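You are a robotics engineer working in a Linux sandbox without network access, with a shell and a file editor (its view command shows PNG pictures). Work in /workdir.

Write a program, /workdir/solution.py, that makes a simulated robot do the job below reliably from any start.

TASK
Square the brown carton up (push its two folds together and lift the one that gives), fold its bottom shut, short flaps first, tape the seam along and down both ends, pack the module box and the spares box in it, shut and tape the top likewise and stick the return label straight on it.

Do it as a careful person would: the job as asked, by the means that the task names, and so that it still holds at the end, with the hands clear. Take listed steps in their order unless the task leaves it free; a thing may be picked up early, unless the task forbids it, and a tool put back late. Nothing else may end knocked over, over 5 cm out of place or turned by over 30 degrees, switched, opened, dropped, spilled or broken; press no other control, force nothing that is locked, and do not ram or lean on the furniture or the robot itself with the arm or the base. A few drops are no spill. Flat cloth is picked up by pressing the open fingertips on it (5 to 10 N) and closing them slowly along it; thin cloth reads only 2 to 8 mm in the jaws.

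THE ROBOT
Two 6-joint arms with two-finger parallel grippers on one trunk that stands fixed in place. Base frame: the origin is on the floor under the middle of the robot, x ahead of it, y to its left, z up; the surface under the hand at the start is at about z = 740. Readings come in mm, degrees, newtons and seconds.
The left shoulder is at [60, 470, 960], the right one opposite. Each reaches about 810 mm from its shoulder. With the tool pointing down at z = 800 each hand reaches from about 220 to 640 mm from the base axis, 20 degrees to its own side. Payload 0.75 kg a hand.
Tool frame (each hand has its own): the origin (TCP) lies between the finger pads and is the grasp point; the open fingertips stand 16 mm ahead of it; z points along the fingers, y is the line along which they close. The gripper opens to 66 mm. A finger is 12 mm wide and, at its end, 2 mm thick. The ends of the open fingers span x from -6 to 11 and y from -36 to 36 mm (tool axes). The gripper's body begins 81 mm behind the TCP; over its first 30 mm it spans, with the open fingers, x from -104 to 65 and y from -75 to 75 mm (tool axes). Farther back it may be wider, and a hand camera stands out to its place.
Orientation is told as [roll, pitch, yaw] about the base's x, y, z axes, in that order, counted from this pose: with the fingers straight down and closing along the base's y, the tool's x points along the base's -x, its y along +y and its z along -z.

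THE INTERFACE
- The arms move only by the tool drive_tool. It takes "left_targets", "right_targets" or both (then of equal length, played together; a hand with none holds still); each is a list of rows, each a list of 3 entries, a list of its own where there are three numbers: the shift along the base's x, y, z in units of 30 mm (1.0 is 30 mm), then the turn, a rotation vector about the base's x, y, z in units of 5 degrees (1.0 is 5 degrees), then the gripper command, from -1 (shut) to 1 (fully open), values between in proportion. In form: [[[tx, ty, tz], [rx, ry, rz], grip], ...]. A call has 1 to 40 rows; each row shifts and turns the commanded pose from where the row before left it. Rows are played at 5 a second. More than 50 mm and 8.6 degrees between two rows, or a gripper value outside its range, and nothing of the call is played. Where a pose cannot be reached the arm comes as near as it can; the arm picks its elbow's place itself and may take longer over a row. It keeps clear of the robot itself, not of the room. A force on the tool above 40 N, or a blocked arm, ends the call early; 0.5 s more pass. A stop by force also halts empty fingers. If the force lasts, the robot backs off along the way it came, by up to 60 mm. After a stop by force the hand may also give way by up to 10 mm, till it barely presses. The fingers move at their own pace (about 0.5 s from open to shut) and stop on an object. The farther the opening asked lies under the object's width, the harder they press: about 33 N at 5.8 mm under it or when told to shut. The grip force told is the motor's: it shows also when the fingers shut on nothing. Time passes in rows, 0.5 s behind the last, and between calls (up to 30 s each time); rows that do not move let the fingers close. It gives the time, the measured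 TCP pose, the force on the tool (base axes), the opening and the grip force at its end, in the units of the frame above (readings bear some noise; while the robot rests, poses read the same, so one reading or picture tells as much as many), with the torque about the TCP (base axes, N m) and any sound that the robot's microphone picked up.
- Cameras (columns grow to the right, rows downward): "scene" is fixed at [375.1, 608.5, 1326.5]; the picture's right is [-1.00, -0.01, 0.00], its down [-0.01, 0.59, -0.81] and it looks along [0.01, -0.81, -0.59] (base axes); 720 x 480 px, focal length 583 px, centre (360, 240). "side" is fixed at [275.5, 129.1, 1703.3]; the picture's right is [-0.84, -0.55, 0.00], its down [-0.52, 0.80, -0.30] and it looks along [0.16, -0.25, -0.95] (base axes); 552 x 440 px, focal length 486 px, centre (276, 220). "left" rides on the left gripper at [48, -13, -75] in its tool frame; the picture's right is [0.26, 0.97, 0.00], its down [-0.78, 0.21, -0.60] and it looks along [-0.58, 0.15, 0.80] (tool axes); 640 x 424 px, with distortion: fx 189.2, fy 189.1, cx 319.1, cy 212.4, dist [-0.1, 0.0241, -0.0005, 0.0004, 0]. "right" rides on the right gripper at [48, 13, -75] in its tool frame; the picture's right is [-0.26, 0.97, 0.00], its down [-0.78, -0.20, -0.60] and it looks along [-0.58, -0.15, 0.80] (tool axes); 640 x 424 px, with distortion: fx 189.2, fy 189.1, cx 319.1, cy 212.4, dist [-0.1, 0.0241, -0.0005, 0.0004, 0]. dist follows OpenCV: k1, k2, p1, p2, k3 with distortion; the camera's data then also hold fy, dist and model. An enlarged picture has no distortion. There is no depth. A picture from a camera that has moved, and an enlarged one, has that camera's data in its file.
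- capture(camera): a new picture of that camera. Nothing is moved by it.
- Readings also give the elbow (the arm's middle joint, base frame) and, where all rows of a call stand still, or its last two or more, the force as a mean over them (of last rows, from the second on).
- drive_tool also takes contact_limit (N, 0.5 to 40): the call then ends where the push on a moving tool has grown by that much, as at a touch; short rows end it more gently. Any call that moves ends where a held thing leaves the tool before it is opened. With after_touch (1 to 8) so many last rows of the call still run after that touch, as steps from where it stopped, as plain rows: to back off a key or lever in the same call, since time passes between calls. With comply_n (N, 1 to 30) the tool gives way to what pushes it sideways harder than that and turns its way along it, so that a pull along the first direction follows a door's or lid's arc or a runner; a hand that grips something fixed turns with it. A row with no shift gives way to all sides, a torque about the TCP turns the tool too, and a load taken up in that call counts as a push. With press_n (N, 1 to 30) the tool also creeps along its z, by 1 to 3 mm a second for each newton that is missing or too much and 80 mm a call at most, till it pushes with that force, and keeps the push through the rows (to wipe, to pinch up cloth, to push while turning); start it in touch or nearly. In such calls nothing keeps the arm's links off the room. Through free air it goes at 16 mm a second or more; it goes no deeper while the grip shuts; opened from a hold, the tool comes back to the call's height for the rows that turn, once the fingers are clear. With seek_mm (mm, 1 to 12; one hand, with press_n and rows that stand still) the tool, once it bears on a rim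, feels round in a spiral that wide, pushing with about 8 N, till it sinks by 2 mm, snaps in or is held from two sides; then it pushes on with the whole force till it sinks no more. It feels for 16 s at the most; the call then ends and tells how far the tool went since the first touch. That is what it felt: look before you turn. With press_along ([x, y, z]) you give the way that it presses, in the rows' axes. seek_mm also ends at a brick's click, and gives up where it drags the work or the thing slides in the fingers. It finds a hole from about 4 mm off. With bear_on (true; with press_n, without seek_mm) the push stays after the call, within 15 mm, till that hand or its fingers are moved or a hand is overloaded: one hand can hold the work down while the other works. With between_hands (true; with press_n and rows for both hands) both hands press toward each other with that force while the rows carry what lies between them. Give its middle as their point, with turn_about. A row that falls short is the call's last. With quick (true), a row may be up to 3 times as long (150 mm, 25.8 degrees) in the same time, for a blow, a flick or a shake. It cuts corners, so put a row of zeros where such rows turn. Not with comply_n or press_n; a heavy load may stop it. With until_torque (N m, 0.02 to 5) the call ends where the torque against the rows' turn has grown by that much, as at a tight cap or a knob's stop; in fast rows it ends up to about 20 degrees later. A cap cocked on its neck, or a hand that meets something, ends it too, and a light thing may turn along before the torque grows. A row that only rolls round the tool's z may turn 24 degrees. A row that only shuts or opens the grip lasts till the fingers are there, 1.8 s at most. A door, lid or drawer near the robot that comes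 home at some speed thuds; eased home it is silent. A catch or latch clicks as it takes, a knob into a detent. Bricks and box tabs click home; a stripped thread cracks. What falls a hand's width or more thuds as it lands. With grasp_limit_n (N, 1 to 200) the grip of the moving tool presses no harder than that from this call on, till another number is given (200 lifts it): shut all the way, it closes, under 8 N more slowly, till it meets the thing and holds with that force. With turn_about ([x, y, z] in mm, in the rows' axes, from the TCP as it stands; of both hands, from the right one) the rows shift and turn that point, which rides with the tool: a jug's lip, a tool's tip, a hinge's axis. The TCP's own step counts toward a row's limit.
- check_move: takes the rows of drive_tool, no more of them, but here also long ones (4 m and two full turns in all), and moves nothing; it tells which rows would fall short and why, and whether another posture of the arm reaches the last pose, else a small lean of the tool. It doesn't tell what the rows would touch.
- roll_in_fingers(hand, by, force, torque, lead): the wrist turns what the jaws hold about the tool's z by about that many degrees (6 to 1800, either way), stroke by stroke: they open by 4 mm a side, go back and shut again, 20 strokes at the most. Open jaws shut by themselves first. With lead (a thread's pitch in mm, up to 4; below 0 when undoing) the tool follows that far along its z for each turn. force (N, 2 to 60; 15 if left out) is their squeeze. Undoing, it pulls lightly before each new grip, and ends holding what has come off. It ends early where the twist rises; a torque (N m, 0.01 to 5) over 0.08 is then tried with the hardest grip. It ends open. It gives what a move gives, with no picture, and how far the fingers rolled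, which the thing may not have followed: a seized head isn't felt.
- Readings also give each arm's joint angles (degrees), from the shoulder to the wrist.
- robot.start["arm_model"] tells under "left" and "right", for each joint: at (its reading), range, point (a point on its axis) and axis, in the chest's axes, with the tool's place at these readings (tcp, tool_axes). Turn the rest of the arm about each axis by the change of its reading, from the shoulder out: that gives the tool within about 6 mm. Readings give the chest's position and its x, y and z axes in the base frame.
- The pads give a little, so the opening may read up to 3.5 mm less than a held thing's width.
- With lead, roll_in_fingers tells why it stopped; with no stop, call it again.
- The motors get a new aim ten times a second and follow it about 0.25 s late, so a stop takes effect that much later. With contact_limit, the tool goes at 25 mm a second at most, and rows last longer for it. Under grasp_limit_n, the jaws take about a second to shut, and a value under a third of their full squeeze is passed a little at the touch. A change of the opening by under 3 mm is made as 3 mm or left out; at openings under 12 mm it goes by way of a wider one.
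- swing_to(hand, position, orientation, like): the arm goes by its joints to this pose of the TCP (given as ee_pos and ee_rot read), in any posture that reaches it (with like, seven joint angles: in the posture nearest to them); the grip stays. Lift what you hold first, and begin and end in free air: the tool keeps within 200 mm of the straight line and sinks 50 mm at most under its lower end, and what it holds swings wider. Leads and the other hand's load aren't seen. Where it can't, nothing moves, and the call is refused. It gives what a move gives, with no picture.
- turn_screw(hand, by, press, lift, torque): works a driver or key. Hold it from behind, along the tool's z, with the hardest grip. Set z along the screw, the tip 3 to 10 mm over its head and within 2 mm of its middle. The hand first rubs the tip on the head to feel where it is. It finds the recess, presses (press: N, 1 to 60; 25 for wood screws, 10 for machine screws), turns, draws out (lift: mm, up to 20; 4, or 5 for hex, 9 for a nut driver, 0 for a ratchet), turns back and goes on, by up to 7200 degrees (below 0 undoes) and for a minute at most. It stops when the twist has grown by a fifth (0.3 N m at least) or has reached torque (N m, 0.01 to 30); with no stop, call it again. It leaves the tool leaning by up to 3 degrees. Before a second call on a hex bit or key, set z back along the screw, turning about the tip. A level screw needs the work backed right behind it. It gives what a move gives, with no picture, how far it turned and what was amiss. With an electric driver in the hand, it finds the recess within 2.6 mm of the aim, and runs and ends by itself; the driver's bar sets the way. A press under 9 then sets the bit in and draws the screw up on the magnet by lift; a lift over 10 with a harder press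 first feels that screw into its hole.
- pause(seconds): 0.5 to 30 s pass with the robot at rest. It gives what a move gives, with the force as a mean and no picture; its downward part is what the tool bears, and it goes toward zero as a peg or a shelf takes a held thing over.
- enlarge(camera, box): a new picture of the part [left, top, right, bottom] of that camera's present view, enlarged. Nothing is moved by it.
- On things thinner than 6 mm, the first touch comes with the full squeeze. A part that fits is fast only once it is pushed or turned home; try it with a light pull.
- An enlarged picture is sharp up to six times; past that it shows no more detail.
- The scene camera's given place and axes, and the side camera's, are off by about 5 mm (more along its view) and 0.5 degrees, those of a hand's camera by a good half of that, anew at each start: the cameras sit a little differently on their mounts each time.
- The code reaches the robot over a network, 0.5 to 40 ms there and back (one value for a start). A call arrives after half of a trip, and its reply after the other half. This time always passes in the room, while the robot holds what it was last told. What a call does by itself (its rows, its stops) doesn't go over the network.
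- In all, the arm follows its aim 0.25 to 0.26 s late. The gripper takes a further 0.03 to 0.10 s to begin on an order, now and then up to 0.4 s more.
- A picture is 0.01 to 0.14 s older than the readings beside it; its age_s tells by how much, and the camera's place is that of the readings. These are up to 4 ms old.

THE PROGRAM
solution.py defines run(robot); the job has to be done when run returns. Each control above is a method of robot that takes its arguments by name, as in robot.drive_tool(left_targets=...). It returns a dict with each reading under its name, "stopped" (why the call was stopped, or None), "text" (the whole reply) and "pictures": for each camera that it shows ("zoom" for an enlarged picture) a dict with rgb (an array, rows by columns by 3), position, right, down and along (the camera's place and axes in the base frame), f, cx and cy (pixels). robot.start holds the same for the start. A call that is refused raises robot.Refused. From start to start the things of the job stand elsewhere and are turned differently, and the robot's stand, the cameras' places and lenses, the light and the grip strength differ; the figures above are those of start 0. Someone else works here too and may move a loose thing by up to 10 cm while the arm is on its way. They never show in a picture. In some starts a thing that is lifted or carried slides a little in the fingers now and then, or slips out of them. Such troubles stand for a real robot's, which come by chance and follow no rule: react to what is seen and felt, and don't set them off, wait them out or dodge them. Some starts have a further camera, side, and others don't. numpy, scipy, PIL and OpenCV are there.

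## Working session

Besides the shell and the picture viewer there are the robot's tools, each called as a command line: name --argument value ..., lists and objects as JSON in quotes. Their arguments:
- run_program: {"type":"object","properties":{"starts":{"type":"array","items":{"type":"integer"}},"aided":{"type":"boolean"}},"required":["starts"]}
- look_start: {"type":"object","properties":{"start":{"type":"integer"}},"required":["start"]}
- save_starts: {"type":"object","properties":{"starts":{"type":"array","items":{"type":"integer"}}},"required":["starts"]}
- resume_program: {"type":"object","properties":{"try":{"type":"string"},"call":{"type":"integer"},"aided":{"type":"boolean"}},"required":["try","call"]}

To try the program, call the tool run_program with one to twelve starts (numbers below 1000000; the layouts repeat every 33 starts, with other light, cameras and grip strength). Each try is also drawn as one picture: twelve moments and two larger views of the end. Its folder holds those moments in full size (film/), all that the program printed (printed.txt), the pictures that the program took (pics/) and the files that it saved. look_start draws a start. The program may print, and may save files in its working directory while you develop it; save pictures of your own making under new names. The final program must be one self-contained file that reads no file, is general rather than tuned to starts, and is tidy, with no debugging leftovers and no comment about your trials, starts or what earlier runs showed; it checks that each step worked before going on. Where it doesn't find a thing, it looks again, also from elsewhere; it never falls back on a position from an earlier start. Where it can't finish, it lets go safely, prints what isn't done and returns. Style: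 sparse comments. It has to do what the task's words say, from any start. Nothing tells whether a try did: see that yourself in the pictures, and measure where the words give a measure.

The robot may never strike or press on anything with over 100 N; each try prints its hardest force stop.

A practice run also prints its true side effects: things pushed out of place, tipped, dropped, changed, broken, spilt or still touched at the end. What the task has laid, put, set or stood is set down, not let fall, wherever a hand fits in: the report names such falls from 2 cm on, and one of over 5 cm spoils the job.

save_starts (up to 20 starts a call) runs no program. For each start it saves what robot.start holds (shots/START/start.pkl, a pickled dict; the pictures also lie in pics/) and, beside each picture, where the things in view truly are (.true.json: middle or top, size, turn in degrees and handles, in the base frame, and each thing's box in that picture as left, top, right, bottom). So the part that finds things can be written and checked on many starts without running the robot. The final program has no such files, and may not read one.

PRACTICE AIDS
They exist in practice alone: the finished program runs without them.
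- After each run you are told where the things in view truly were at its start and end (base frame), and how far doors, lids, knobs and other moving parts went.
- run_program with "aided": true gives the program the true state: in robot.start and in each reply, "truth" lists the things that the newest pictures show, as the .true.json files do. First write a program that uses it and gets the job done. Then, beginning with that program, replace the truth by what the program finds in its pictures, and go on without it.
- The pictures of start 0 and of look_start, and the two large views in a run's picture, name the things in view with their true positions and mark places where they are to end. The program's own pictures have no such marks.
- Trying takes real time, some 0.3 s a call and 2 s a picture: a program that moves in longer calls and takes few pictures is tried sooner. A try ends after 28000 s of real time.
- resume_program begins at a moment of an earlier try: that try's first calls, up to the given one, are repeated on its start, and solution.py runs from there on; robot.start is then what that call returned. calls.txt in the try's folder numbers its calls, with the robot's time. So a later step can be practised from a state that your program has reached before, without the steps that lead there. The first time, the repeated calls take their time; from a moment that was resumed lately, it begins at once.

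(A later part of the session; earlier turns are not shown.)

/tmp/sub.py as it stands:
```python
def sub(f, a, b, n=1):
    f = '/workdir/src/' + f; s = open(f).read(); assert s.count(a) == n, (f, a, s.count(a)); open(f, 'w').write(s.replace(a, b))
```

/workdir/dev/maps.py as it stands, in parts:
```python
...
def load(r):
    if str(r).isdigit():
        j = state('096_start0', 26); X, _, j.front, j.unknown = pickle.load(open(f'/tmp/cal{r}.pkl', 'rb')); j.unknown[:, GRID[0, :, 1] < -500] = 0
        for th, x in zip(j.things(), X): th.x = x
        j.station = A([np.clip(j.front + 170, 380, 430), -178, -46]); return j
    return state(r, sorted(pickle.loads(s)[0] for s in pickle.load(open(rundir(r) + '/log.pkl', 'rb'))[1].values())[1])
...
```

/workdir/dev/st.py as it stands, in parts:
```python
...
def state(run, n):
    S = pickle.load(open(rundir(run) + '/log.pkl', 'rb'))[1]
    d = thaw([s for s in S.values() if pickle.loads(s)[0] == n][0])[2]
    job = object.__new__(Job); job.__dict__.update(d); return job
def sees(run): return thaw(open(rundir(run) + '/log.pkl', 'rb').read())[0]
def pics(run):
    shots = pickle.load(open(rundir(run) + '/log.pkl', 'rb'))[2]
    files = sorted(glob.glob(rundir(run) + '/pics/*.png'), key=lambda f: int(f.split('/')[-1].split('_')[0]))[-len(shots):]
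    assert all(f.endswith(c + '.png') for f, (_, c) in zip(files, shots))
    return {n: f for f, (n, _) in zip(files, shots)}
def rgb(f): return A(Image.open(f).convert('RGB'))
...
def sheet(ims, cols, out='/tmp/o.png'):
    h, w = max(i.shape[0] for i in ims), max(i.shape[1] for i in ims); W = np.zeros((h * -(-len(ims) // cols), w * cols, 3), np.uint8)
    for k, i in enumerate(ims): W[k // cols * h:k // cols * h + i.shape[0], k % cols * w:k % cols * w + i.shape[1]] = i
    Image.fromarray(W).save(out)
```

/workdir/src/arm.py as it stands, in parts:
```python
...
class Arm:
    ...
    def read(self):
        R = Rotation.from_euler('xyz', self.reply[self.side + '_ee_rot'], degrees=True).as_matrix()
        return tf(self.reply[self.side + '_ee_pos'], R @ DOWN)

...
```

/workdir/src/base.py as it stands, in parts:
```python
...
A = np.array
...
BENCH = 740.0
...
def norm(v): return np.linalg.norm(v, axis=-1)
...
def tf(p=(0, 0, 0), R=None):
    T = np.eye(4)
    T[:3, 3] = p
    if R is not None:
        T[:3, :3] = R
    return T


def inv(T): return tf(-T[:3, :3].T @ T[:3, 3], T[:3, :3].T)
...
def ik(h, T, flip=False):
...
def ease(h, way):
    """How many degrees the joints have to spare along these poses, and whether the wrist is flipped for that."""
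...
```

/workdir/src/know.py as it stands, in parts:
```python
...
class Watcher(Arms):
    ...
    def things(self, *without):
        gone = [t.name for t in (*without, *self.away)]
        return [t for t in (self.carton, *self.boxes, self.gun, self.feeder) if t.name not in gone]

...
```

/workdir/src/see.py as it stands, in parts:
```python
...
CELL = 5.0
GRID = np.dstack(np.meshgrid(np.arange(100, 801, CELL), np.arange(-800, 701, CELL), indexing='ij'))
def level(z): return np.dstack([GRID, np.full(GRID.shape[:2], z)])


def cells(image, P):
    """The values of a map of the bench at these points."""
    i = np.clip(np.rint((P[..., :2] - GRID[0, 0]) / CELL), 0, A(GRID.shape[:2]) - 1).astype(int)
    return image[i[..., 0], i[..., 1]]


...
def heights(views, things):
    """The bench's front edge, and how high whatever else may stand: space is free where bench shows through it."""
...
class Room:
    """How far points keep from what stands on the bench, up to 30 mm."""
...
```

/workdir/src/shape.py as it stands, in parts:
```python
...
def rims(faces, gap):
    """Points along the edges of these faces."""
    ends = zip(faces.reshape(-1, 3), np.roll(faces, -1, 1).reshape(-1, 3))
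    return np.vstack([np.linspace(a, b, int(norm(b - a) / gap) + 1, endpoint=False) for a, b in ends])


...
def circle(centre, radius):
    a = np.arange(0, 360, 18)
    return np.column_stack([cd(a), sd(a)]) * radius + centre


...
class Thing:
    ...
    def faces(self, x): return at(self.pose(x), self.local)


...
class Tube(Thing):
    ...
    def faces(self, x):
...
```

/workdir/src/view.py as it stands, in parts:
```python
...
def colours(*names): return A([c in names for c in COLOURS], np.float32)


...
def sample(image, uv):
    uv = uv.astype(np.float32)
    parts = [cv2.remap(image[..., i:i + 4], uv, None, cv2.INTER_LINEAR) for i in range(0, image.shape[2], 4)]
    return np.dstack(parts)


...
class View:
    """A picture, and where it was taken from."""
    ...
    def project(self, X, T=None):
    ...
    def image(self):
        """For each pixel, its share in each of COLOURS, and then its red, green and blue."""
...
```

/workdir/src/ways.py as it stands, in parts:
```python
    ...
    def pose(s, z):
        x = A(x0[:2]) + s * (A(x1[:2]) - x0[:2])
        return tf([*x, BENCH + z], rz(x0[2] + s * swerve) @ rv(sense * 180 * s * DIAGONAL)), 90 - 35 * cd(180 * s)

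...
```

View /workdir/runs/133_start61/film.png

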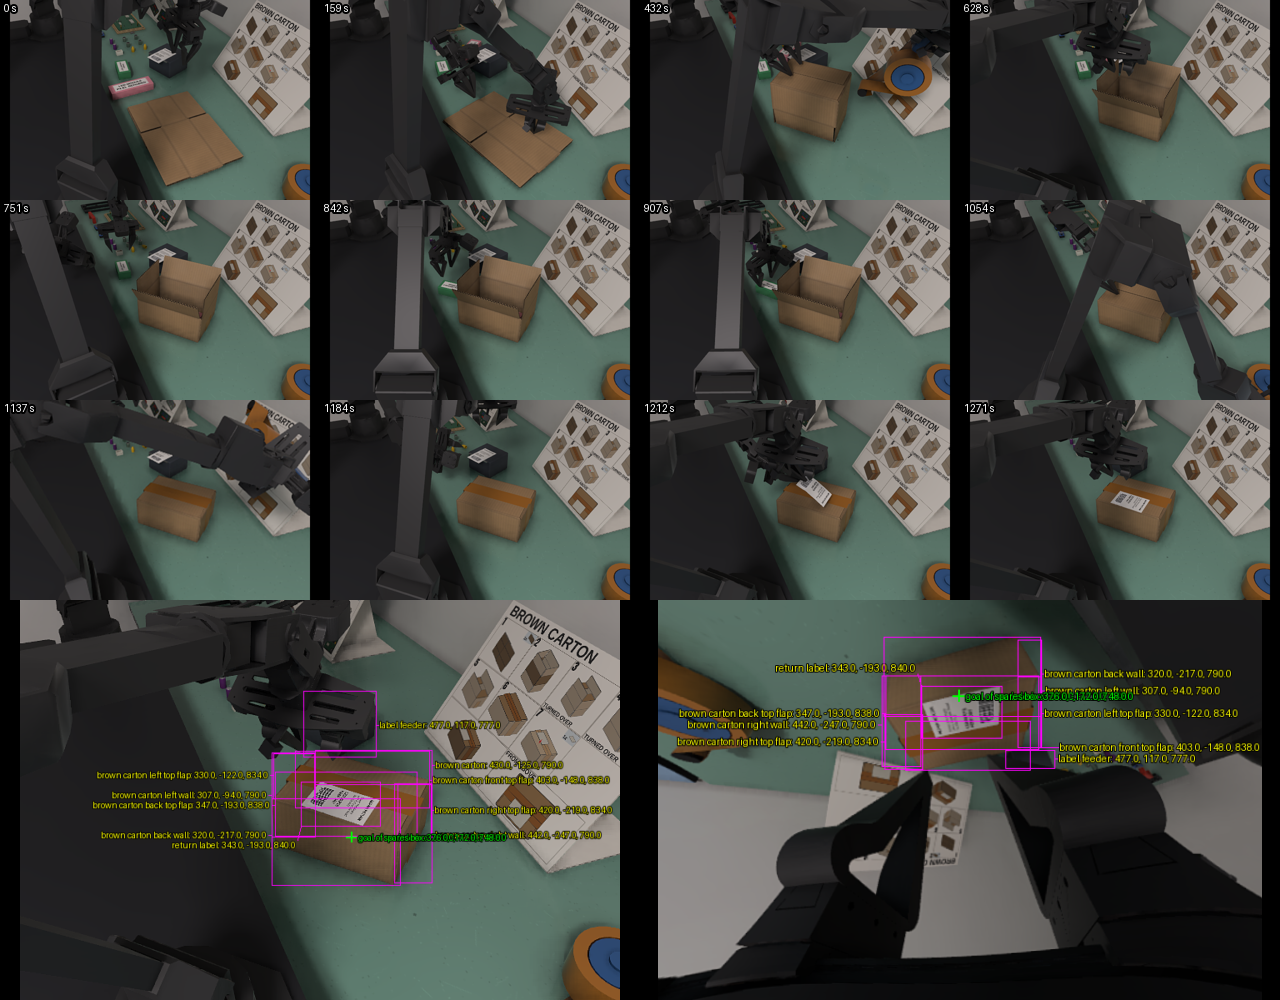

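```bash
cd /workdir; cat > /tmp/a.py <<'E'
exec(open('/workdir/dev/st.py').read())
last=None
for e in sees('133_start61'):
    r={k:(np.round(v['centre']).tolist(),v.get('tilt')) for k,v in e['now'].items() if 'pin' in k}
    if r and r!=last: print(e['n'],r); last=r
E
python3 /tmp/a.py; ls runs/133_start61 runs/133_start61/film; W=150 ./L 133_start61 26 75 | grep -v "hop"
```

```text
32 {'guide pin': ([390.0, 310.0, 753.0], 0)}
37 {'guide pin': ([450.0, 310.0, 753.0], 0)}
54 {'guide pin': ([451.0, 324.0, 748.0], 90)}
335 {'guide pin': ([390.0, 310.0, 753.0], 0)}
394 {'guide pin': ([450.0, 324.0, 747.0], 90)}
418 {'guide pin': ([390.0, 310.0, 753.0], 0)}
423 {'guide pin': ([450.0, 324.0, 747.0], 90)}
638 {'guide pin': ([390.0, 310.0, 753.0], 0)}
643 {'guide pin': ([450.0, 324.0, 747.0], 90)}
runs/133_start61:
calls.txt
film
film.png
log.pkl
log.txt
pics
printed.txt
solution.py

runs/133_start61/film:
00_0s.png
01_159s.png
02_432s.png
03_628s.png
04_751s.png
05_842s.png
06_907s.png
07_1054s.png
08_1137s.png
09_1184s.png
10_1212s.png
11_1271s.png
[26] STEP 1 squaring the carton up
[27] carry:1527 l [362 61 975] e[0 -1 4] 1d F[3 -3 -2] o
[28] grasp:1483 l [319 41 869] e[16 10 40] 63d F[1 0 4] o | r [233 -81 951] e[-2 2 -2] F[-1 -5 1] o
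[29] grasp:1483 l [303 32 830] e[1 1 1] 1d F[1 -2 4] o | r [234 -80 951] e[-2 3 -2] F[-2 -3 0] o
[32] SEE module box [287 31 -179] m0.95 s112 err [-1 2 0] z755 t0
[33] grasp:1483 l [301 32 827] e[-1 1 -2] 1d F[-3 4 2] o
[34] grasp:1484 l [302 32 784] e[-1 0 2] 1d F[0 -2 5] o
[37] SEE module box [287 31 -179] m0.96 s106 err [-1 2 0] z755 t0
[38] grasp:1487 l [302 31 755] e[0 0 1] F[1 -1 4] o
[39] grasp:1490 l [302 32 753] e[0 1 -1] 1d F[0 -1 6] w50.8
[40] lift:1499 l [302 33 827] e[-1 1 -2] 1d F[2 -2 -8] w50.8
[41] carry:1532 l [466 283 873] e[0 3 4] F[-10 4 -2] w50.8
[43] HELD module box m0.91 [0.3 0.3 0.2] [0 0.6 0.7] err [-2 3 0] yaw 1 tilt 0
[44] carry:1538 l [464 283 871] e[-1 2 2] F[7 -3 -1] w50.8
[45] carry:1539 l [465 280 869] e[0 -1 0] F[-2 0 1] w50.8
[46] set_do:1504 l [464 279 772] e[-1 -2 0] F[1 -2 2] w50.8
[47] set_do:1506 l [464 279 754] e[-2 -2 -1] F[1 0 7] w50.8
[48] set_do:1509 l [463 279 754] e[-2 -2 0] F[-2 1 0] o
[49] set_do:1512 l [466 276 812] e[1 -5 -2] F[0 -1 -6] o
[50] carry:1542 l [465 277 867] e[0 -4 -2] F[1 -1 -6] o
[51] park:1562 l [342 325 954] e[-1 -2 1] F[7 -3 1] o | r [383 132 929] e[2 1 1] F[-7 -14 -1] o
[54] SEE module box [454 268 -135] m0.95 s104 err [-1 3 1] z755 t0
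[55] drag:1573 l [342 326 954] e[-1 -1 1] F[4 -1 -2] | r [384 132 930] e[3 1 1] F[-3 -6 1]
[56] drag:1574 r [357 -334 825] e[-1 1 2] F[7 5 -3]
[57] drag:1574 l [392 -113 821] e[-1 2 -1] F[-8 10 3]
[60] SEE carton flat [358 -160 -90] m0.96 s156 err [-1 0 1] z740 a2 up1.00
[61] drag:1574 l [393 -115 822] e[0 0 0] F[-8 10 3] | r [357 -335 825] e[-1 1 2] F[5 4 -2]
[62] drag:1575 l [393 -116 767] e[0 -1 1] F[-6 8 5] | r [356 -337 766] e[-2 -1 -1] F[2 2 3]
[63] drag:1576 l [393 -117 760] e[1 -2 8] 1d F[-8 11 11] | r [357 -337 754] e[-2 -2 1] F[-4 -1 16]
[64] drag:1577 l [395 -118 759] e[2 -3 7] 1d F[-6 7 14] | r [357 -337 754] e[-2 -2 1] F[-7 -4 19]
[65] drag:1579 l [391 -116 760] e[-2 -1 1] F[9 -9 -1] | r [358 -337 754] e[-1 -1 0] F[-2 0 10]
[66] drag:1580 l [370 -122 758] e[-12 -4 -1] 1d F[-3 8 6] | r [407 -341 755] e[1 -2 1] F[-12 -6 13]
[67] drag:1581 l [369 -120 806] e[-2 2 -12] 1d F[1 -2 -7] | r [410 -341 817] e[3 0 2] F[0 -1 -6]
[68] review:1426 l [327 -124 941] e[0 -1 -3] F[0 3 -4] | r [276 -311 945] e[-1 0 1] F[6 4 1]
[71] SEE carton lying [351 -171 -70 2 0 0 0 0] m0.98 s238 err [-1 2 1 0 0 0 0 0] z740 a2 up1.00 of [200, 200, 238, 23, 17, 14]
[72] drag:1573 l [326 -125 943] e[0 -2 -1] F[-2 4 -4] | r [275 -311 944] e[-2 0 0] F[4 4 1]
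[73] drag:1574 l [318 -135 822] e[1 -1 0] F[1 -2 4] | r [409 -335 821] e[0 0 -2] F[-7 -1 2]
```

```bash
cd /workdir; sed -n '/^GRID/,$p' src/see.py; cat src/view.py
```

```text
GRID = np.dstack(np.meshgrid(np.arange(100, 801, CELL), np.arange(-800, 701, CELL), indexing='ij'))


def level(z): return np.dstack([GRID, np.full(GRID.shape[:2], z)])


def cells(image, P):
    """The values of a map of the bench at these points."""
    i = np.clip(np.rint((P[..., :2] - GRID[0, 0]) / CELL), 0, A(GRID.shape[:2]) - 1).astype(int)
    return image[i[..., 0], i[..., 1]]


def spot(views, thing, near=None, within=150):
    """Match a thing's stencil with what the views show from above; returns its place and the share that matched."""
    shown = sum(v.shows(level(BENCH + thing.level)) for v in views)
    known = np.max([TINTED, colours('white')] + [c for c, _ in thing.stencil], axis=0)
    plan = shown / np.maximum(shown @ known, 0.7 + 0.1 * len(views))[..., None]
    maps = [(plan @ c).astype(np.float32) for c, _ in thing.stencil]
    likely = cv2.blur(maps[0], (21, 21))[::2, ::2] * (1 if near is None else norm(GRID[::2, ::2] - near[:2]) < within)
    P = GRID[::2, ::2][likely >= max(0.3 * likely.max(), 0.01)]
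    best = A([0.0, 0, 0]), 0.0
    for yaw in np.arange(-180, thing.period - 180, 7.5) if len(P) else ():
        shares = [cells(m, P[:, None] + points @ rz(yaw)[:2, :2].T).mean(1) for m, (_, points) in zip(maps, thing.stencil)]
        share = np.prod(shares, axis=0)**(1 / len(maps))
        if share.max() > best[1]:
            best = A([*P[share.argmax()], yaw]), share.max()
    return best


def first_hit(faces, eye, rays):
    """The nearest face that each ray meets (-1 for none), and how far along the ray."""
    n = np.cross(faces[:, 2] - faces[:, 0], faces[:, 3] - faces[:, 1])
    slope = rays @ n.T
    t = ((faces[:, 0] - eye) * n).sum(1) / np.where(np.abs(slope) < 1e-9, 1e-9, slope)
    hit = t > 0
    for i in range(4):
        m = np.cross(n, faces[:, (i + 1) % 4] - faces[:, i])
        hit &= ((eye - faces[:, i]) * m).sum(1) + t * (rays @ m.T) >= 0
    t = np.where(hit, t, np.inf)
    return np.where(hit.any(1), t.argmin(1), -1), t.min(1)


def on_edges(faces, edge, s):
    a, b = faces.reshape(-1, 3)[edge], np.roll(faces, -1, 1).reshape(-1, 3)[edge]
    return a + s[:, None] * (b - a)


def outline(view, T, faces, kinds):
    """Points where a face borders on another surface: edge, place along it, pixel and outward normal."""
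    eye, side = T[:3, 3], (np.roll(faces, -1, 1) - faces).reshape(-1, 3)
    count = np.minimum(norm(side) * view.f[0] / np.maximum(norm(faces.reshape(-1, 3) + side / 2 - eye), 60) / 6 + 0.7, 30).astype(int)
    edge = np.repeat(np.arange(len(side)), count)
    s = (np.arange(len(edge)) - np.repeat(np.cumsum(count) - count, count) + 0.5) / np.repeat(count, count)
    X = on_edges(faces, edge, s)
    uv = view.project(X, T)
    keep = ((X - eye) @ T[:3, 2] > 0.45 * norm(X - eye)) & (uv > 5).all(1) & (uv < A(view.rgb.shape[1::-1]) - 6).all(1)
    edge, s, X, uv = edge[keep], s[keep], X[keep], uv[keep]
    out = np.cross(side[edge], X - eye)
    out *= (0.02 / np.maximum(norm(out), 1e-9) * np.sign(((X - faces.mean(1)[edge // 4]) * out).sum(1)))[:, None]
    inner, outer = (first_hit(faces, eye, X - eye + k * out)[0] for k in (-1, 1))
    keep = (inner == edge // 4) & ((outer < 0) | (kinds[outer] != kinds[inner])) & INSIDE[kinds[inner]].any(1)
    along = view.project(X + 0.01 * side[edge], T) - uv
    normal = along[:, ::-1] * [1, -1] / np.maximum(norm(along), 1e-9)[:, None]
    normal *= np.sign(((view.project(X + out, T) - uv) * normal).sum(1))[:, None]
    return edge[keep], s[keep], uv[keep], normal[keep]


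def find_edges(view, uv, normal, kinds, reach, w=3):
    """How far along each normal the edge lies in the picture, how clear it is, and whether the place is in plain view."""
    t = np.arange(-reach - w, reach + w + 1.0)
    P, side = uv[:, None] + t[:, None] * normal[:, None], normal[:, None, ::-1] * [1, -1]
    line = sum(sample(view.image(), P + k * side) for k in (-1, 0, 1)) / 3
    own, other = (np.einsum('ijk,ik->ij', line[..., :-3], m[kinds]) for m in (INSIDE, OUTSIDE))
    n = len(t) - 2 * w
    score = sum(own[:, k:k + n] for k in range(w)) * sum(other[:, w + 1 + k:w + 1 + k + n] for k in range(w)) / w**2
    t, step = t[w:-w], norm(line[:, w + 1:w + 1 + n, -3:] - line[:, w - 1:w - 1 + n, -3:])**2
    best = (score * np.exp(-0.2 * (t / reach)**2)).argmax(1)
    step *= np.abs(np.arange(n) - best[:, None]) <= 2
    return (step * t).sum(1) / np.maximum(step.sum(1), 1e-6), score[np.arange(len(uv)), best], (own + other).mean(1) > 0.7


def jacobian(f, x):
    r = f(x)
    return r, np.column_stack([(f(x + 0.01 * e) - r) / 0.01 for e in np.eye(len(x))])


def fit(views, things, cameras=(), reaches=(16, 10, 6, 4, 3), others=()):
    """Move the things, and correct the cameras, till the outlines lie on the edges in the pictures."""
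    x = np.concatenate([t.x for t in things] + [c.error for c in cameras])
    prior = np.concatenate([t.x for t in things] + [0 * c.error for c in cameras])
    sigma = np.concatenate([t.sigma for t in [*things, *cameras]])
    cuts, free = np.cumsum([len(t.sigma) for t in [*things, *cameras]])[:-1], sigma > 0
    kinds = np.concatenate([t.kinds for t in [*things, *others]])
    owner = np.concatenate([[i] * len(t.kinds) for i, t in enumerate([*things, *others])])

    def scene(values):
        x[free] = values
        parts = np.split(x, cuts)
        errors = dict(zip(cameras, parts[len(things):]))
        return (np.concatenate([t.faces(p) for t, p in zip(things, parts)] + [t.faces(t.x) for t in others]),
                [v.pose(errors.get(v.camera)) for v in views])

    def misses(values):
        faces, poses = scene(values)
        return np.concatenate([((v.project(on_edges(faces, edge, s), T) - uv) * normal).sum(1)
                               for v, T, (edge, s, uv, normal, _) in zip(views, poses, found)])

    now = x[free]
    for reach in reaches:
        faces, poses = scene(now)
        found, absent = [], []
        for v, T in zip(views, poses):
            edge, s, uv, normal = outline(v, T, faces, kinds)
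            off, score, plain = find_edges(v, uv, normal, kinds[edge // 4], reach) if len(uv) else (s, s, s > 0)
            absent += list(owner[edge // 4][plain & (score <= 0.25)])
            keep = (score > 0.25) & (owner[edge // 4] < len(things))
            found.append([a[keep] for a in (edge, s, uv + off[:, None] * normal, normal, score)])
        score = np.concatenate([f[4] for f in found])
        r, J = jacobian(misses, now)
        step = 0 * now
        for c in np.geomspace(reach, max(0.8, reach / 6), 8):
            weight = score / (1 + ((r + J @ step) / c)**2)**2 / max(1.5, reach / 3)**2
            H = (J.T * weight) @ J + np.diag(sigma[free]**-2.0)
            step = -np.linalg.solve(H, (J.T * weight) @ r + (now - prior[free]) / sigma[free]**2)
        now = now + step
    x[free] = now
    good = owner[np.concatenate([f[0] for f in found]) // 4][np.abs(r + J @ step) < 2]
    for i, (thing, part) in enumerate(zip(things, np.split(x, cuts))):
        thing.x, thing.support = part, int((good == i).sum())
        thing.match = thing.support / (thing.support + absent.count(i) + 5)
    for camera, part in zip(cameras, np.split(x, cuts)[len(things):]):
        camera.error = part


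def align(views, things):
    """A first correction of the cameras, from where each picture by itself shows the things."""
    cameras = list(dict.fromkeys(v.camera for v in views))
    seen = []
    for v in views:
        for i, thing in enumerate(things):
            x, share = spot([v], thing)
            if share > 0.72:
                X = at(place(x), [*thing.stencil[0][1].mean(0), thing.level])
                seen.append((v, i, v.project(X), X))
    start = A([np.median([X for _, k, _, X in seen if k == i] or [np.zeros(3)], axis=0) for i in range(len(things))])
    sigma = np.concatenate([np.tile([60, 60, 1], len(things))] + [c.sigma + 1e-6 for c in cameras])

    def misses(u):
        x = u * sigma
        errors, places = dict(zip(cameras, x[start.size:].reshape(len(cameras), -1))), start + x[:start.size].reshape(-1, 3)
        return np.concatenate([(v.project(places[i], v.pose(errors[v.camera])) - uv) * 150 / v.f for v, i, uv, _ in seen])

    if len(seen) < 8:
        return
    u = np.zeros(len(sigma))
    for c in (30, 20, 10, 6, 4, 4):
        r, J = jacobian(misses, u)
        weight = np.repeat(1 / (1 + (norm(r.reshape(-1, 2)) / c)**2)**2, 2) / 4
        u -= np.linalg.solve((J.T * weight) @ J + np.eye(len(u)), (J.T * weight) @ r + u)
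    for camera, error in zip(cameras, (u * sigma)[start.size:].reshape(len(cameras), -1)):
        camera.error = error


def heights(views, things):
    """The bench's front edge, and how high whatever else may stand: space is free where bench shows through it."""
    Z = A([1, 15, 30, 45, 65, 90, 120, 160, 210, 280.0])
    free = np.zeros((len(Z), *GRID.shape[:2]), bool)
    for v in views:
        clear, T = (v.image()[..., :-3] @ colours('bench') > 0.7).astype(np.uint8), v.pose()
        for face in np.concatenate([t.faces(t.x) for t in things]):
            if ((face - T[:3, 3]) @ T[:3, 2] > 0.4 * norm(face - T[:3, 3])).all():
                rim = v.project(rims(face[None], 20), T).round().astype(np.int32)
                cv2.polylines(cv2.fillPoly(clear, [rim], 1), [rim], True, 1, 9)
        clear = cv2.erode(clear, np.ones((5, 5))).astype(np.float32)[..., None]
        for i, z in enumerate(Z):
            free[i] |= sample(clear, np.clip(v.project(level(BENCH + z), T), -9, 9999))[..., 0] > 0.9
    free[-1] = True
    x, y = GRID[:, 0, 0], GRID[0, :, 1]
    bench = cv2.morphologyEx(free[0].astype(np.uint8), cv2.MORPH_OPEN, np.ones((7, 7)))
    front = np.median(x[bench[:, np.abs(y + 100) < 300].argmax(0)])
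    right = y[bench[np.abs(x - front - 150) < 100].argmax(1)].max()
    return front, (Z[free.argmax(0)] - 1) * (GRID > [front + 20, right + 30]).all(-1)


class Room:
    """How far points keep from what stands on the bench, up to 30 mm."""

    def __init__(self, unknown, things):
        relief = np.where(unknown > 0, unknown + BENCH, 0).astype(np.float32)
        for face in (face for t in things for face in t.faces(t.x)):
            cover = np.zeros_like(relief)
            cv2.fillConvexPoly(cover, ((face[:, :2] - GRID[0, 0]) / CELL * 16).astype(np.int32)[:, ::-1].copy(), face[:, 2].max(), shift=4)
            relief = np.maximum(relief, cover)
        self.reliefs = np.dstack([cv2.dilate(relief, cv2.getStructuringElement(cv2.MORPH_ELLIPSE, (n, n))) for n in range(1, 13, 2)])
        self.wide = cv2.dilate(relief, cv2.getStructuringElement(cv2.MORPH_ELLIPSE, (17, 17))).clip(
            np.where(GRID[..., 0] < TRUNK[0] + 25, TRUNK[1] - 12, BENCH + 35))

    def floor(self, P): return cells(self.wide, P) + 20

    def __call__(self, P):
        return np.maximum(P[..., 2:] - cells(self.reliefs, P), CELL * np.arange(6)).min(-1).clip(0, 30)

# ---------------------------------------------------------------- pictures

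HUES = {'card': (0.23, 0.33), 'bench': (-0.25, 0.13), 'green': (-0.62, 0.40), 'tape': (0.42, 0.78),
        'pink': (0.42, -0.06), 'blue': (-0.45, -0.36), 'pale': (-0.17, -0.15), 'grey': (0.0, 0.02)}
COLOURS = [*HUES, 'dark', 'white']


def colours(*names): return A([c in names for c in COLOURS], np.float32)


def chroma(rgb):
    x = np.log(rgb + 4.0)
    return x[..., :2] - x[..., 1:]


def sample(image, uv):
    uv = uv.astype(np.float32)
    parts = [cv2.remap(image[..., i:i + 4], uv, None, cv2.INTER_LINEAR) for i in range(0, image.shape[2], 4)]
    return np.dstack(parts)


class Camera:
    """`error` holds what is amiss in the joints that carry the camera, in the arm's foot and in the mount."""

    def __init__(self, name):
        self.name, self.error, self.gain = name, np.zeros(18), np.ones(3, np.float32)
        self.sigma = A([1, 0.7, 1, 3, 2.5, 4, 4, 2.5, 2.5, 0.25, 0.25, 0, 2, 2, 4, 0.3, 0.3, 0.3] if name in HANDS else
                       [0] * 12 + [3, 3, 7, 0.4, 0.4, 0.4])

    def balance(self, pictures):
        """Set the colours and the brightness by the bench."""
        rgb = np.concatenate([cv2.blur(p, (5, 5))[::4, ::4].reshape(-1, 3) for p in pictures]).astype(np.float32)
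        rgb = rgb[rgb[:, 1] > 45]
        hue = HUES['bench']
        for reach in (0.2, 0.15, 0.1, 0.07):
            near = norm(chroma(rgb) - hue) < reach
            if near.sum() < 200:
                return
            hue = np.median(chroma(rgb[near]), axis=0)
        red, blue = np.exp((HUES['bench'] - hue) * [1, -1])
        self.gain = A([red, 1, blue], np.float32) * 115 / np.median(rgb[near, 1]).astype(np.float32)


class View:
    """A picture, and where it was taken from."""

    def __init__(self, picture, camera, q=None, read=np.eye(4)):
        self.camera, self.q, self.rgb, self.sorted = camera, q, picture['rgb'], None
        self.f, self.c = A([picture['f'], picture.get('fy', picture['f'])]), A([picture['cx'], picture['cy']])
        self.dist = A(picture.get('dist', np.zeros(5)), float)
        R = Rotation.from_matrix(np.column_stack([picture[k] for k in ('right', 'down', 'along')])).as_matrix()
        self.mount = inv(read) @ tf(picture['position'], R)

    def hand(self, error=None):
        error = self.camera.error if error is None else error
        return np.eye(4) if self.q is None else foot(self.camera.name, error) @ fk(self.camera.name, self.q + error[:6])

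    def pose(self, error=None):
        error = self.camera.error if error is None else error
        return self.hand(error) @ nudge(self.mount, error[12:])

    def project(self, X, T=None):
        T = self.pose() if T is None else T
        d = (np.asarray(X, float) - T[:3, 3]) @ T[:3, :3]
        x = d[..., :2] / np.maximum(d[..., 2:], 1e-3)
        k1, k2, p1, p2, k3 = self.dist
        r2, a, b = np.minimum((x**2).sum(-1, keepdims=True), 9.0), x[..., :1], x[..., 1:]
        skew = np.concatenate([2 * p1 * a * b + p2 * (r2 + 2 * a * a), p1 * (r2 + 2 * b * b) + 2 * p2 * a * b], -1)
        return (x * (1 + r2 * (k1 + r2 * (k2 + r2 * k3))) + skew * (r2 < 9)) * self.f + self.c

    def image(self):
        """For each pixel, its share in each of COLOURS, and then its red, green and blue."""
        if self.sorted is None:
            rgb = cv2.GaussianBlur(self.rgb * self.camera.gain, (0, 0), 0.6)
            top, hue = rgb.max(-1, keepdims=True), chroma(rgb)
            fade = np.clip(top / (top + 12) / 0.89, 0.3, 1)
            d = np.dstack([((hue - fade * A(c, np.float32))**2).sum(-1) for c in HUES.values()])
            p = np.exp((d.min(-1, keepdims=True) - d) / 0.01)
            black = np.clip((46 - top) / 12, 0, 1)
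            p = (1 - black) * p / p.sum(-1, keepdims=True) + black * np.eye(len(HUES))[-1]
            dark, white = np.clip((85 - top) / 20, 0, 1), np.clip((top - 120) / 25, 0, 1)
            pale, grey = p[..., -2:-1], p[..., -1:]
            self.sorted = np.dstack([p[..., :-2], pale * (1 - dark), grey * (1 - dark - white), (pale + grey) * dark,
                                     grey * white, rgb]).astype(np.float32)
        return self.sorted

    def shows(self, X):
        """The colours seen at a grid of points."""
        return sample(self.image()[..., :-3], np.clip(self.project(X), -9, 9999))
```

```bash
cd /workdir; cat > /tmp/a.py <<'E'
exec(open('/workdir/dev/st.py').read())
job=state('133_start61',26)
U=job.unknown
im=cv2.applyColorMap(np.clip(U*2.5,0,255).astype(np.uint8),cv2.COLORMAP_JET)[...,::-1].copy(); im[U==0]=255
print(GRID[0,0],CELL,U.shape)
im=cv2.resize(im,None,fx=3,fy=3,interpolation=cv2.INTER_NEAREST)
for p in ((390,310),(450,310)):
    c=((A(p)-GRID[0,0])/CELL*3).astype(int); cv2.circle(im,(int(c[1]),int(c[0])),6,(255,0,0),1)
P=pics('133_start61')
sheet([im[::-1,::-1]],1)
E
python3 /tmp/a.py
```

```text
[ 100. -800.] 5.0 (141, 301)
```

View /tmp/o.png

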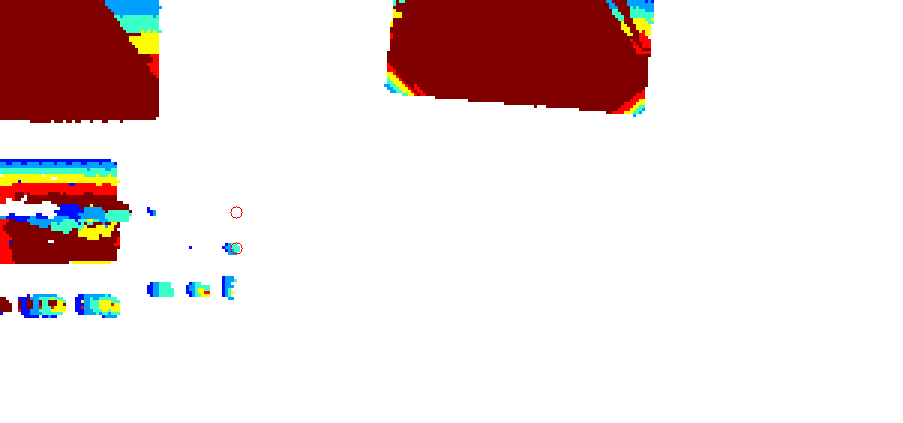

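```bash
cd /workdir; cat src/t_sv.py; ls runs/133_start61/pics | head -30; sed -n 120,152p src/hook.py; grep -n "heights" dev/*.py | head
```

```text
SURVEY = [(((400, 220), 400, -10, 10, 0), ((380, -200), 400, 20, 10, 0)),
          (((400, 120), 400, -40, 25, 80), ((400, -170), 400, 80, 30, 50)),
          (((420, 100), 400, -10, 30, -70), ((400, -170), 380, 100, 35, -70)),
          (((400, -80), 400, -90, 30, -90), ((460, -480), 360, 0, 8, 0)),
          (((400, -120), 400, -80, 35, 0), ((450, -450), 380, -10, 25, 90)),
          (((400, -80), 380, -100, 40, 110), ((400, -300), 400, 100, 30, 150)),
          (((350, 20), 330, -50, 5, 90), ((400, -350), 380, 60, 35, 0))]
def run(robot):
    b = Arms(robot)
    try:
        for i, pair in enumerate(SURVEY):
            b.enter(920, **{h: [eye([*p, BENCH], *r)] for h, (p, *r) in zip(HANDS, pair)})
            for h in HANDS: b.look(h)
            if i in (1, 3): b.call('capture', camera='scene')
        Dev.tag = 'near'
        for h, n in (('right', 'blue tape gun'), ('left', 'return label'), ('left', 'module box'), ('left', 'spares box')):
            g = Dev.truth.get(n)
            if not g: continue
            p = A(g['centre']); d = p - SHOULDER[h]; head = np.degrees(np.arctan2(d[1], d[0]))
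            for tilt in (10, 25, 40):
                T = eye(p, 240, head, tilt)
                if ease(h, [T])[0] > 5:
                    b.enter(880, **{h: [T]}); b.look(h); break
    finally: dump()
000_left.json
000_left.png
000_right.json
000_right.png
000_scene.json
000_scene.png
000_side.json
000_side.png
002_left.json
002_left.png
003_right.json
003_right.png
006_left.json
006_left.png
007_right.json
007_right.png
008_scene.json
008_scene.png
012_left.json
012_left.png
013_right.json
013_right.png
016_left.json
016_left.png
017_right.json
017_right.png
018_scene.json
018_scene.png
021_left.json
021_left.png
    keep = pickle.loads(data); return fix(keep)
def keep(job): Dev.states[Dev.n] = freeze((Dev.n, Dev.i, {k: v for k, v in job.__dict__.items() if k not in ('robot', 'reply')}))
def marked(name):
    f = getattr(Job, name)
    def g(self, *a, **k):
        if Dev.n not in Dev.states: keep(self)
        say('MARK', name); return f(self, *a, **k)
    setattr(Job, name, g)
for _name in ('touch_folds', 'fold_short_flaps', 'tape', 'let_go'): marked(_name)
def run(robot):
    job = Job(robot)
    if Dev.STATE:
        Dev.n, Dev.first, d = thaw(zlib.decompress(base64.b64decode(Dev.STATE))); job.__dict__.update(d)
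        for arm in job.arm.values(): arm.reply = robot.start
    try:
        for i, (what, step) in list(enumerate(job.steps()))[Dev.first:Dev.last + 1]:
            Dev.i = i; keep(job); say('STEP', i, what)
            if i == Dev.first and Dev.instead: step = lambda: Dev.instead(job)
            for job.attempt in range(Dev.tries):
                try:
                    if job.attempt: job.let_go()
                    if job.attempt and i: job.review()
                    step(); break
                except Trouble as why:
                    where = ' '.join(f'{f.name}:{f.lineno}' for f in traceback.extract_tb(why.__traceback__)[1:])
                    print(f'[{Dev.n}] {i} {str(why)[:110]}'); say('TROUBLE', str(why)[:100], where); job.looks()
            else:
                with suppress(Trouble): job.let_go()
                print('Not done', i); return
    except Exception: say('CRASH', traceback.format_exc()); raise
    finally: open('log.pkl', 'wb').write(freeze((Dev.log, Dev.states, Dev.shots)))
def only_tape(job):
    job.tape(); job.carton = Tube(job.carton.state, job.carton.x, 90, [90] * 4, taped=True); job.find(job.carton)
dev/a2.py:15:    B, H = heights(V, things)
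```

```bash
cd /workdir; cat > dev/sv.py <<'E'
exec(open('/workdir/dev/st.py').read())
def survey_views(run):
    job=state(run,26); P=pics(run); E=sees(run)
    mount={v.camera.name:v.mount for v in E[0]['views']}
    out=[]
    for n,f in P.items():
        if n>26: break
        d=json.load(open(f[:-3]+'json')); h=f.split('_')[-1][:-4]; d['rgb']=rgb(f)
        if h=='scene': v=View(d,job.scene)
        else:
            R=Rotation.from_matrix(np.column_stack([d[k] for k in ('right','down','along')])).as_matrix()
            T=tf(d['position'],R)@inv(mount[h]); v=View(d,job.arm[h].camera,ik(h,T,ease(h,[T])[1]),T)
        v.n=n; out.append(v)
    return job,out
E
cat > /tmp/a.py <<'E'
exec(open('/workdir/dev/sv.py').read())
job,V=survey_views('133_start61')
f,U=heights(V,job.things()); print(f,job.front,np.abs(U-job.unknown).mean())
ims=[]
for v in V:
    uv=v.project([420,310,753])
    if (uv>0).all() and (uv<v.rgb.shape[1::-1]).all():
        im=cv2.getRectSubPix(v.rgb,(100,80),tuple(map(float,uv))); im=cv2.resize(im,None,fx=3,fy=3,interpolation=cv2.INTER_CUBIC)
        for p in ((390,310),(450,310)):
            for z in (741,766):
                c=(v.project([*p,z])-uv+[49.5,39.5]+.5)*3; cv2.circle(im,tuple(map(int,c)),2,(255,0,0),-1)
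        cv2.putText(im,f'{v.n}{v.camera.name}',(3,15),0,.5,(255,255,255)); ims.append(im)
sheet(ims,4)
E
python3 /tmp/a.py
```

```text
200.0 200.0 0.01889682146980514
```

View /tmp/o.png

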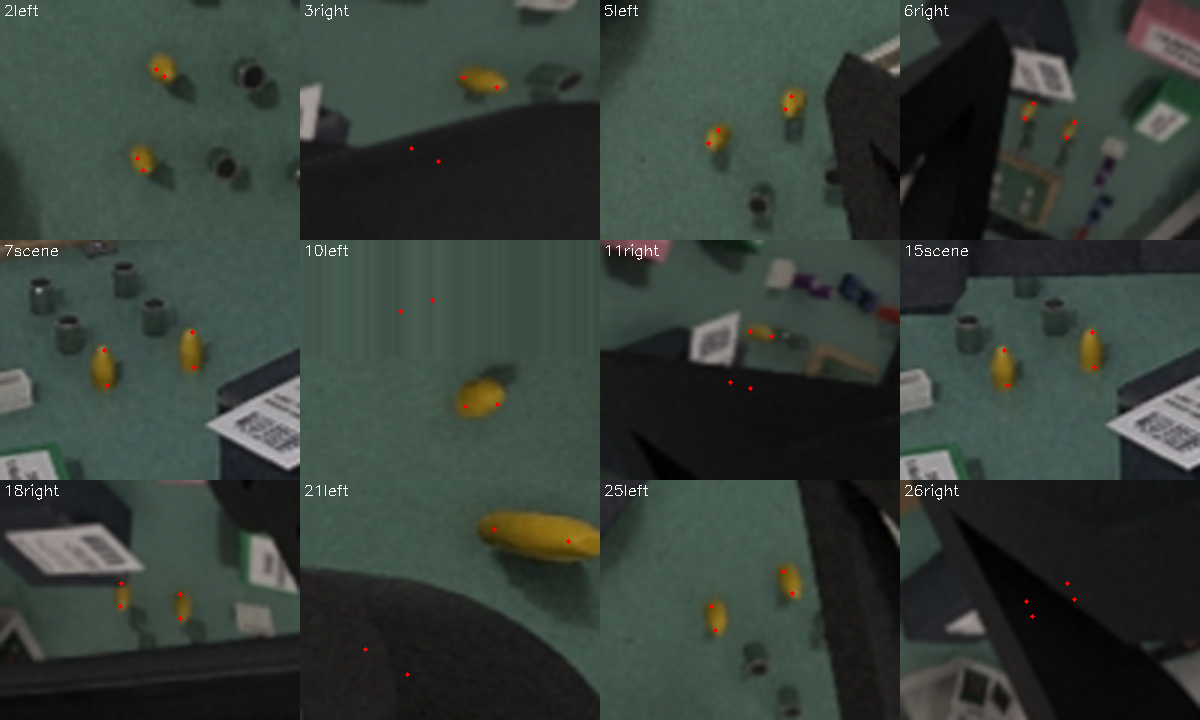

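```bash
cd /workdir/src; cat /tmp/lay.txt | tr '\n' ' '; PYTHONPATH=/tmp python3 - <<'E'
from sub import sub
sub('see.py','''    free = np.zeros((len(Z), *GRID.shape[:2]), bool)
    for v in views:
        clear, T = (v.image()[..., :-3] @ colours('bench') > 0.7).astype(np.uint8), v.pose()
        for face in np.concatenate([t.faces(t.x) for t in things]):
            if ((face - T[:3, 3]) @ T[:3, 2] > 0.4 * norm(face - T[:3, 3])).all():
                rim = v.project(rims(face[None], 20), T).round().astype(np.int32)
                cv2.polylines(cv2.fillPoly(clear, [rim], 1), [rim], True, 1, 9)
        clear = cv2.erode(clear, np.ones((5, 5))).astype(np.float32)[..., None]
        for i, z in enumerate(Z):
            free[i] |= sample(clear, np.clip(v.project(level(BENCH + z), T), -9, 9999))[..., 0] > 0.9
''','''    free = np.zeros((len(Z), *GRID.shape[:2]), bool)
    beside = cells(Room(0 * GRID[..., 0], things).wide, GRID) > 0
    for v in views:
        bench, T = (v.image()[..., :-3] @ colours('bench') > 0.7).astype(np.uint8), v.pose()
        known = bench.copy()
        for face in np.concatenate([t.faces(t.x) for t in things]):
            if ((face - T[:3, 3]) @ T[:3, 2] > 0.4 * norm(face - T[:3, 3])).all():
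                rim = v.project(rims(face[None], 20), T).round().astype(np.int32)
                cv2.polylines(cv2.fillPoly(known, [rim], 1), [rim], True, 1, 9)
        clear = cv2.erode(np.dstack([bench, known]), np.ones((5, 5))).astype(np.float32)
        for i, z in enumerate(Z):
            seen = sample(clear, np.clip(v.project(level(BENCH + z), T), -9, 9999)) > 0.9
            free[i] |= np.where(beside, seen[..., 1], seen[..., 0])
''')
sub('see.py',"    beside = cells(Room(0 * GRID[..., 0], things).wide, GRID) > 0\n","    beside = cv2.dilate(Room(0 * GRID[..., 0], things).reliefs[..., -1], np.ones((7, 7))) > 0\n")
E
cd ..; cat > /tmp/a.py <<'E'
exec(open('/workdir/dev/sv.py').read())
from multiprocessing import Pool
def one(run):
    try: job,V=survey_views(run)
    except Exception as e: return None
    f,U=heights(V,job.things())
    pts={(k,*(np.round(A(v['centre'][:2])/10)*10)) for e in sees(run) for k,v in e['now'].items() if not any(w in k for w in ('carton','box','label','gun'))}
    ims=[]
    for M in (job.unknown,U):
        im=cv2.applyColorMap(np.clip(M*2.5,0,255).astype(np.uint8),cv2.COLORMAP_JET)[...,::-1].copy(); im[M==0]=255
        im[(Room(0*U,job.things()).reliefs[...,0]>0)&(M==0)]=200
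        ims.append(im[::-1,::-1])
    D=Room(U,[]); D0=Room(job.unknown,[])
    print(run,f,job.front,'missed',[(k,x,y,int(D([[x,y,745]] if 0 else A([[x,y,745]]))[0])) for k,x,y in pts if D(A([[x,y,745]]))[0]>5],'before',sum(D0(A([[x,y,745]]))[0]>5 for k,x,y in pts),len(pts),flush=True)
    im=np.vstack(ims).copy(); cv2.putText(im,run,(3,135),0,.4,(0,0,0)); return im
runs=sorted(r.split('/')[-1] for r in glob.glob('runs/13[13]_*')+glob.glob('runs/12[67]_*'))
with Pool(4) as p: ims=[i for i in p.map(one,runs) if i is not None]
sheet(ims,6)
E
nproc; time python3 /tmp/a.py
```

```text
127_start33 127_start34 127_start35 131_start69 109_start4 131_start38 131_start39 108_start7 131_start41 109_start9 108_start10 131_start44 109_start12 114_start13 122_start47 127_start81 131_start49 127_start83 127_start84 131_start52 122_start53 115_start21 122_start22 126_start23 131_start57 127_start58 126_start26 27 28 126_start29 126_start30 126_start31 126_start32 2
126_start23 245.0 245.0 missed [('magnet foot', np.float64(500.0), np.float64(360.0), 10)] before 2 7
126_start29 195.0 195.0 missed [('magnet foot', np.float64(440.0), np.float64(420.0), 30), ('magnet foot', np.float64(380.0), np.float64(360.0), 30), ('magnet foot', np.float64(440.0), np.float64(360.0), 30)] before 3 8
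127_start33 250.0 250.0 missed [('magnet foot', np.float64(440.0), np.float64(420.0), 30), ('magnet foot', np.float64(500.0), np.float64(420.0), 30), ('magnet foot', np.float64(440.0), np.float64(360.0), 15)] before 6 10
126_start31 295.0 295.0 missed [('magnet foot', np.float64(480.0), np.float64(420.0), 10), ('magnet foot', np.float64(540.0), np.float64(420.0), 10), ('magnet foot', np.float64(480.0), np.float64(480.0), 15)] before 4 8
126_start30 245.0 240.0 missed [('magnet foot', np.float64(500.0), np.float64(460.0), 30)] before 1 8
126_start26 295.0 295.0 missed [('magnet foot', np.float64(480.0), np.float64(420.0), 15), ('magnet foot', np.float64(540.0), np.float64(420.0), 20), ('magnet foot', np.float64(540.0), np.float64(360.0), 15), ('magnet foot', np.float64(480.0), np.float64(360.0), 15)] before 4 9
127_start34 295.0 295.0 missed [('magnet foot', np.float64(480.0), np.float64(460.0), 20), ('magnet foot', np.float64(540.0), np.float64(460.0), 15), ('magnet foot', np.float64(540.0), np.float64(520.0), 30)] before 3 9
126_start32 240.0 240.0 missed [('magnet foot', np.float64(440.0), np.float64(420.0), 30), ('magnet foot', np.float64(500.0), np.float64(360.0), 15), ('magnet foot', np.float64(500.0), np.float64(420.0), 30), ('magnet foot', np.float64(440.0), np.float64(360.0), 15)] before 4 9
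127_start35 240.0 240.0 missed [('magnet foot', np.float64(440.0), np.float64(480.0), 15)] before 3 9
127_start58 195.0 195.0 missed [('magnet foot', np.float64(440.0), np.float64(620.0), 25), ('magnet foot', np.float64(380.0), np.float64(560.0), 20), ('magnet foot', np.float64(380.0), np.float64(620.0), 25)] before 5 9
131_start38 300.0 300.0 missed [('magnet foot', np.float64(480.0), np.float64(460.0), 20), ('magnet foot', np.float64(540.0), np.float64(460.0), 20), ('magnet foot', np.float64(480.0), np.float64(520.0), 30)] before 3 9
127_start83 245.0 245.0 missed [('magnet foot', np.float64(500.0), np.float64(560.0), 15), ('magnet foot', np.float64(440.0), np.float64(560.0), 15)] before 2 8
127_start81 195.0 195.0 missed [('magnet foot', np.float64(440.0), np.float64(520.0), 10)] before 1 9
131_start39 190.0 190.0 missed [] before 0 0
127_start36 195.0 195.0 missed [('magnet foot', np.float64(380.0), np.float64(420.0), 10), ('magnet foot', np.float64(380.0), np.float64(480.0), 15), ('magnet foot', np.float64(440.0), np.float64(420.0), 10), ('magnet foot', np.float64(440.0), np.float64(480.0), 10)] before 4 9
127_start84 195.0 195.0 missed [('magnet foot', np.float64(380.0), np.float64(560.0), 10)] before 3 7
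131_start49 195.0 195.0 missed [('magnet foot', np.float64(380.0), np.float64(520.0), 10)] before 1 8
131_start41 295.0 295.0 missed [('magnet foot', np.float64(480.0), np.float64(460.0), 20), ('magnet foot', np.float64(540.0), np.float64(460.0), 20), ('magnet foot', np.float64(540.0), np.float64(520.0), 30)] before 5 9
131_start57 195.0 195.0 missed [('magnet foot', np.float64(440.0), np.float64(420.0), 10), ('magnet foot', np.float64(440.0), np.float64(480.0), 10)] before 4 9
133_start114 200.0 200.0 missed [('magnet foot', np.float64(380.0), np.float64(580.0), 30), ('magnet foot', np.float64(440.0), np.float64(520.0), 20), ('magnet foot', np.float64(440.0), np.float64(580.0), 30), ('magnet foot', np.float64(380.0), np.float64(520.0), 10)] before 4 10
131_start52 240.0 240.0 missed [('magnet foot', np.float64(440.0), np.float64(480.0), 30)] before 2 8
131_start44 195.0 195.0 missed [('yellow dot', np.float64(510.0), np.float64(-820.0), 30), ('magnet foot', np.float64(440.0), np.float64(580.0), 10)] before 6 9
131_start69 200.0 200.0 missed [('magnet foot', np.float64(380.0), np.float64(420.0), 10), ('magnet foot', np.float64(440.0), np.float64(420.0), 10), ('magnet foot', np.float64(440.0), np.float64(480.0), 20)] before 3 9
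133_start51 195.0 195.0 missed [('magnet foot', np.float64(380.0), np.float64(560.0), 10), ('magnet foot', np.float64(440.0), np.float64(560.0), 10)] before 4 8
133_start72 185.0 185.0 missed [('magnet foot', np.float64(400.0), np.float64(420.0), 20), ('magnet foot', np.float64(340.0), np.float64(420.0), 30), ('magnet foot', np.float64(340.0), np.float64(360.0), 30), ('magnet foot', np.float64(400.0), np.float64(360.0), 10)] before 4 9
133_start60 195.0 195.0 missed [('magnet foot', np.float64(380.0), np.float64(420.0), 10), ('magnet foot', np.float64(440.0), np.float64(480.0), 30)] before 3 9
133_start77 195.0 195.0 missed [('magnet foot', np.float64(440.0), np.float64(520.0), 10), ('magnet foot', np.float64(440.0), np.float64(580.0), 10)] before 5 8
133_start61 200.0 200.0 missed [('magnet foot', np.float64(380.0), np.float64(420.0), 30), ('magnet foot', np.float64(440.0), np.float64(420.0), 25), ('magnet foot', np.float64(440.0), np.float64(360.0), 30), ('magnet foot', np.float64(380.0), np.float64(360.0), 25)] before 7 10
real	0m51.693s
user	1m27.196s
sys	0m4.930s
```

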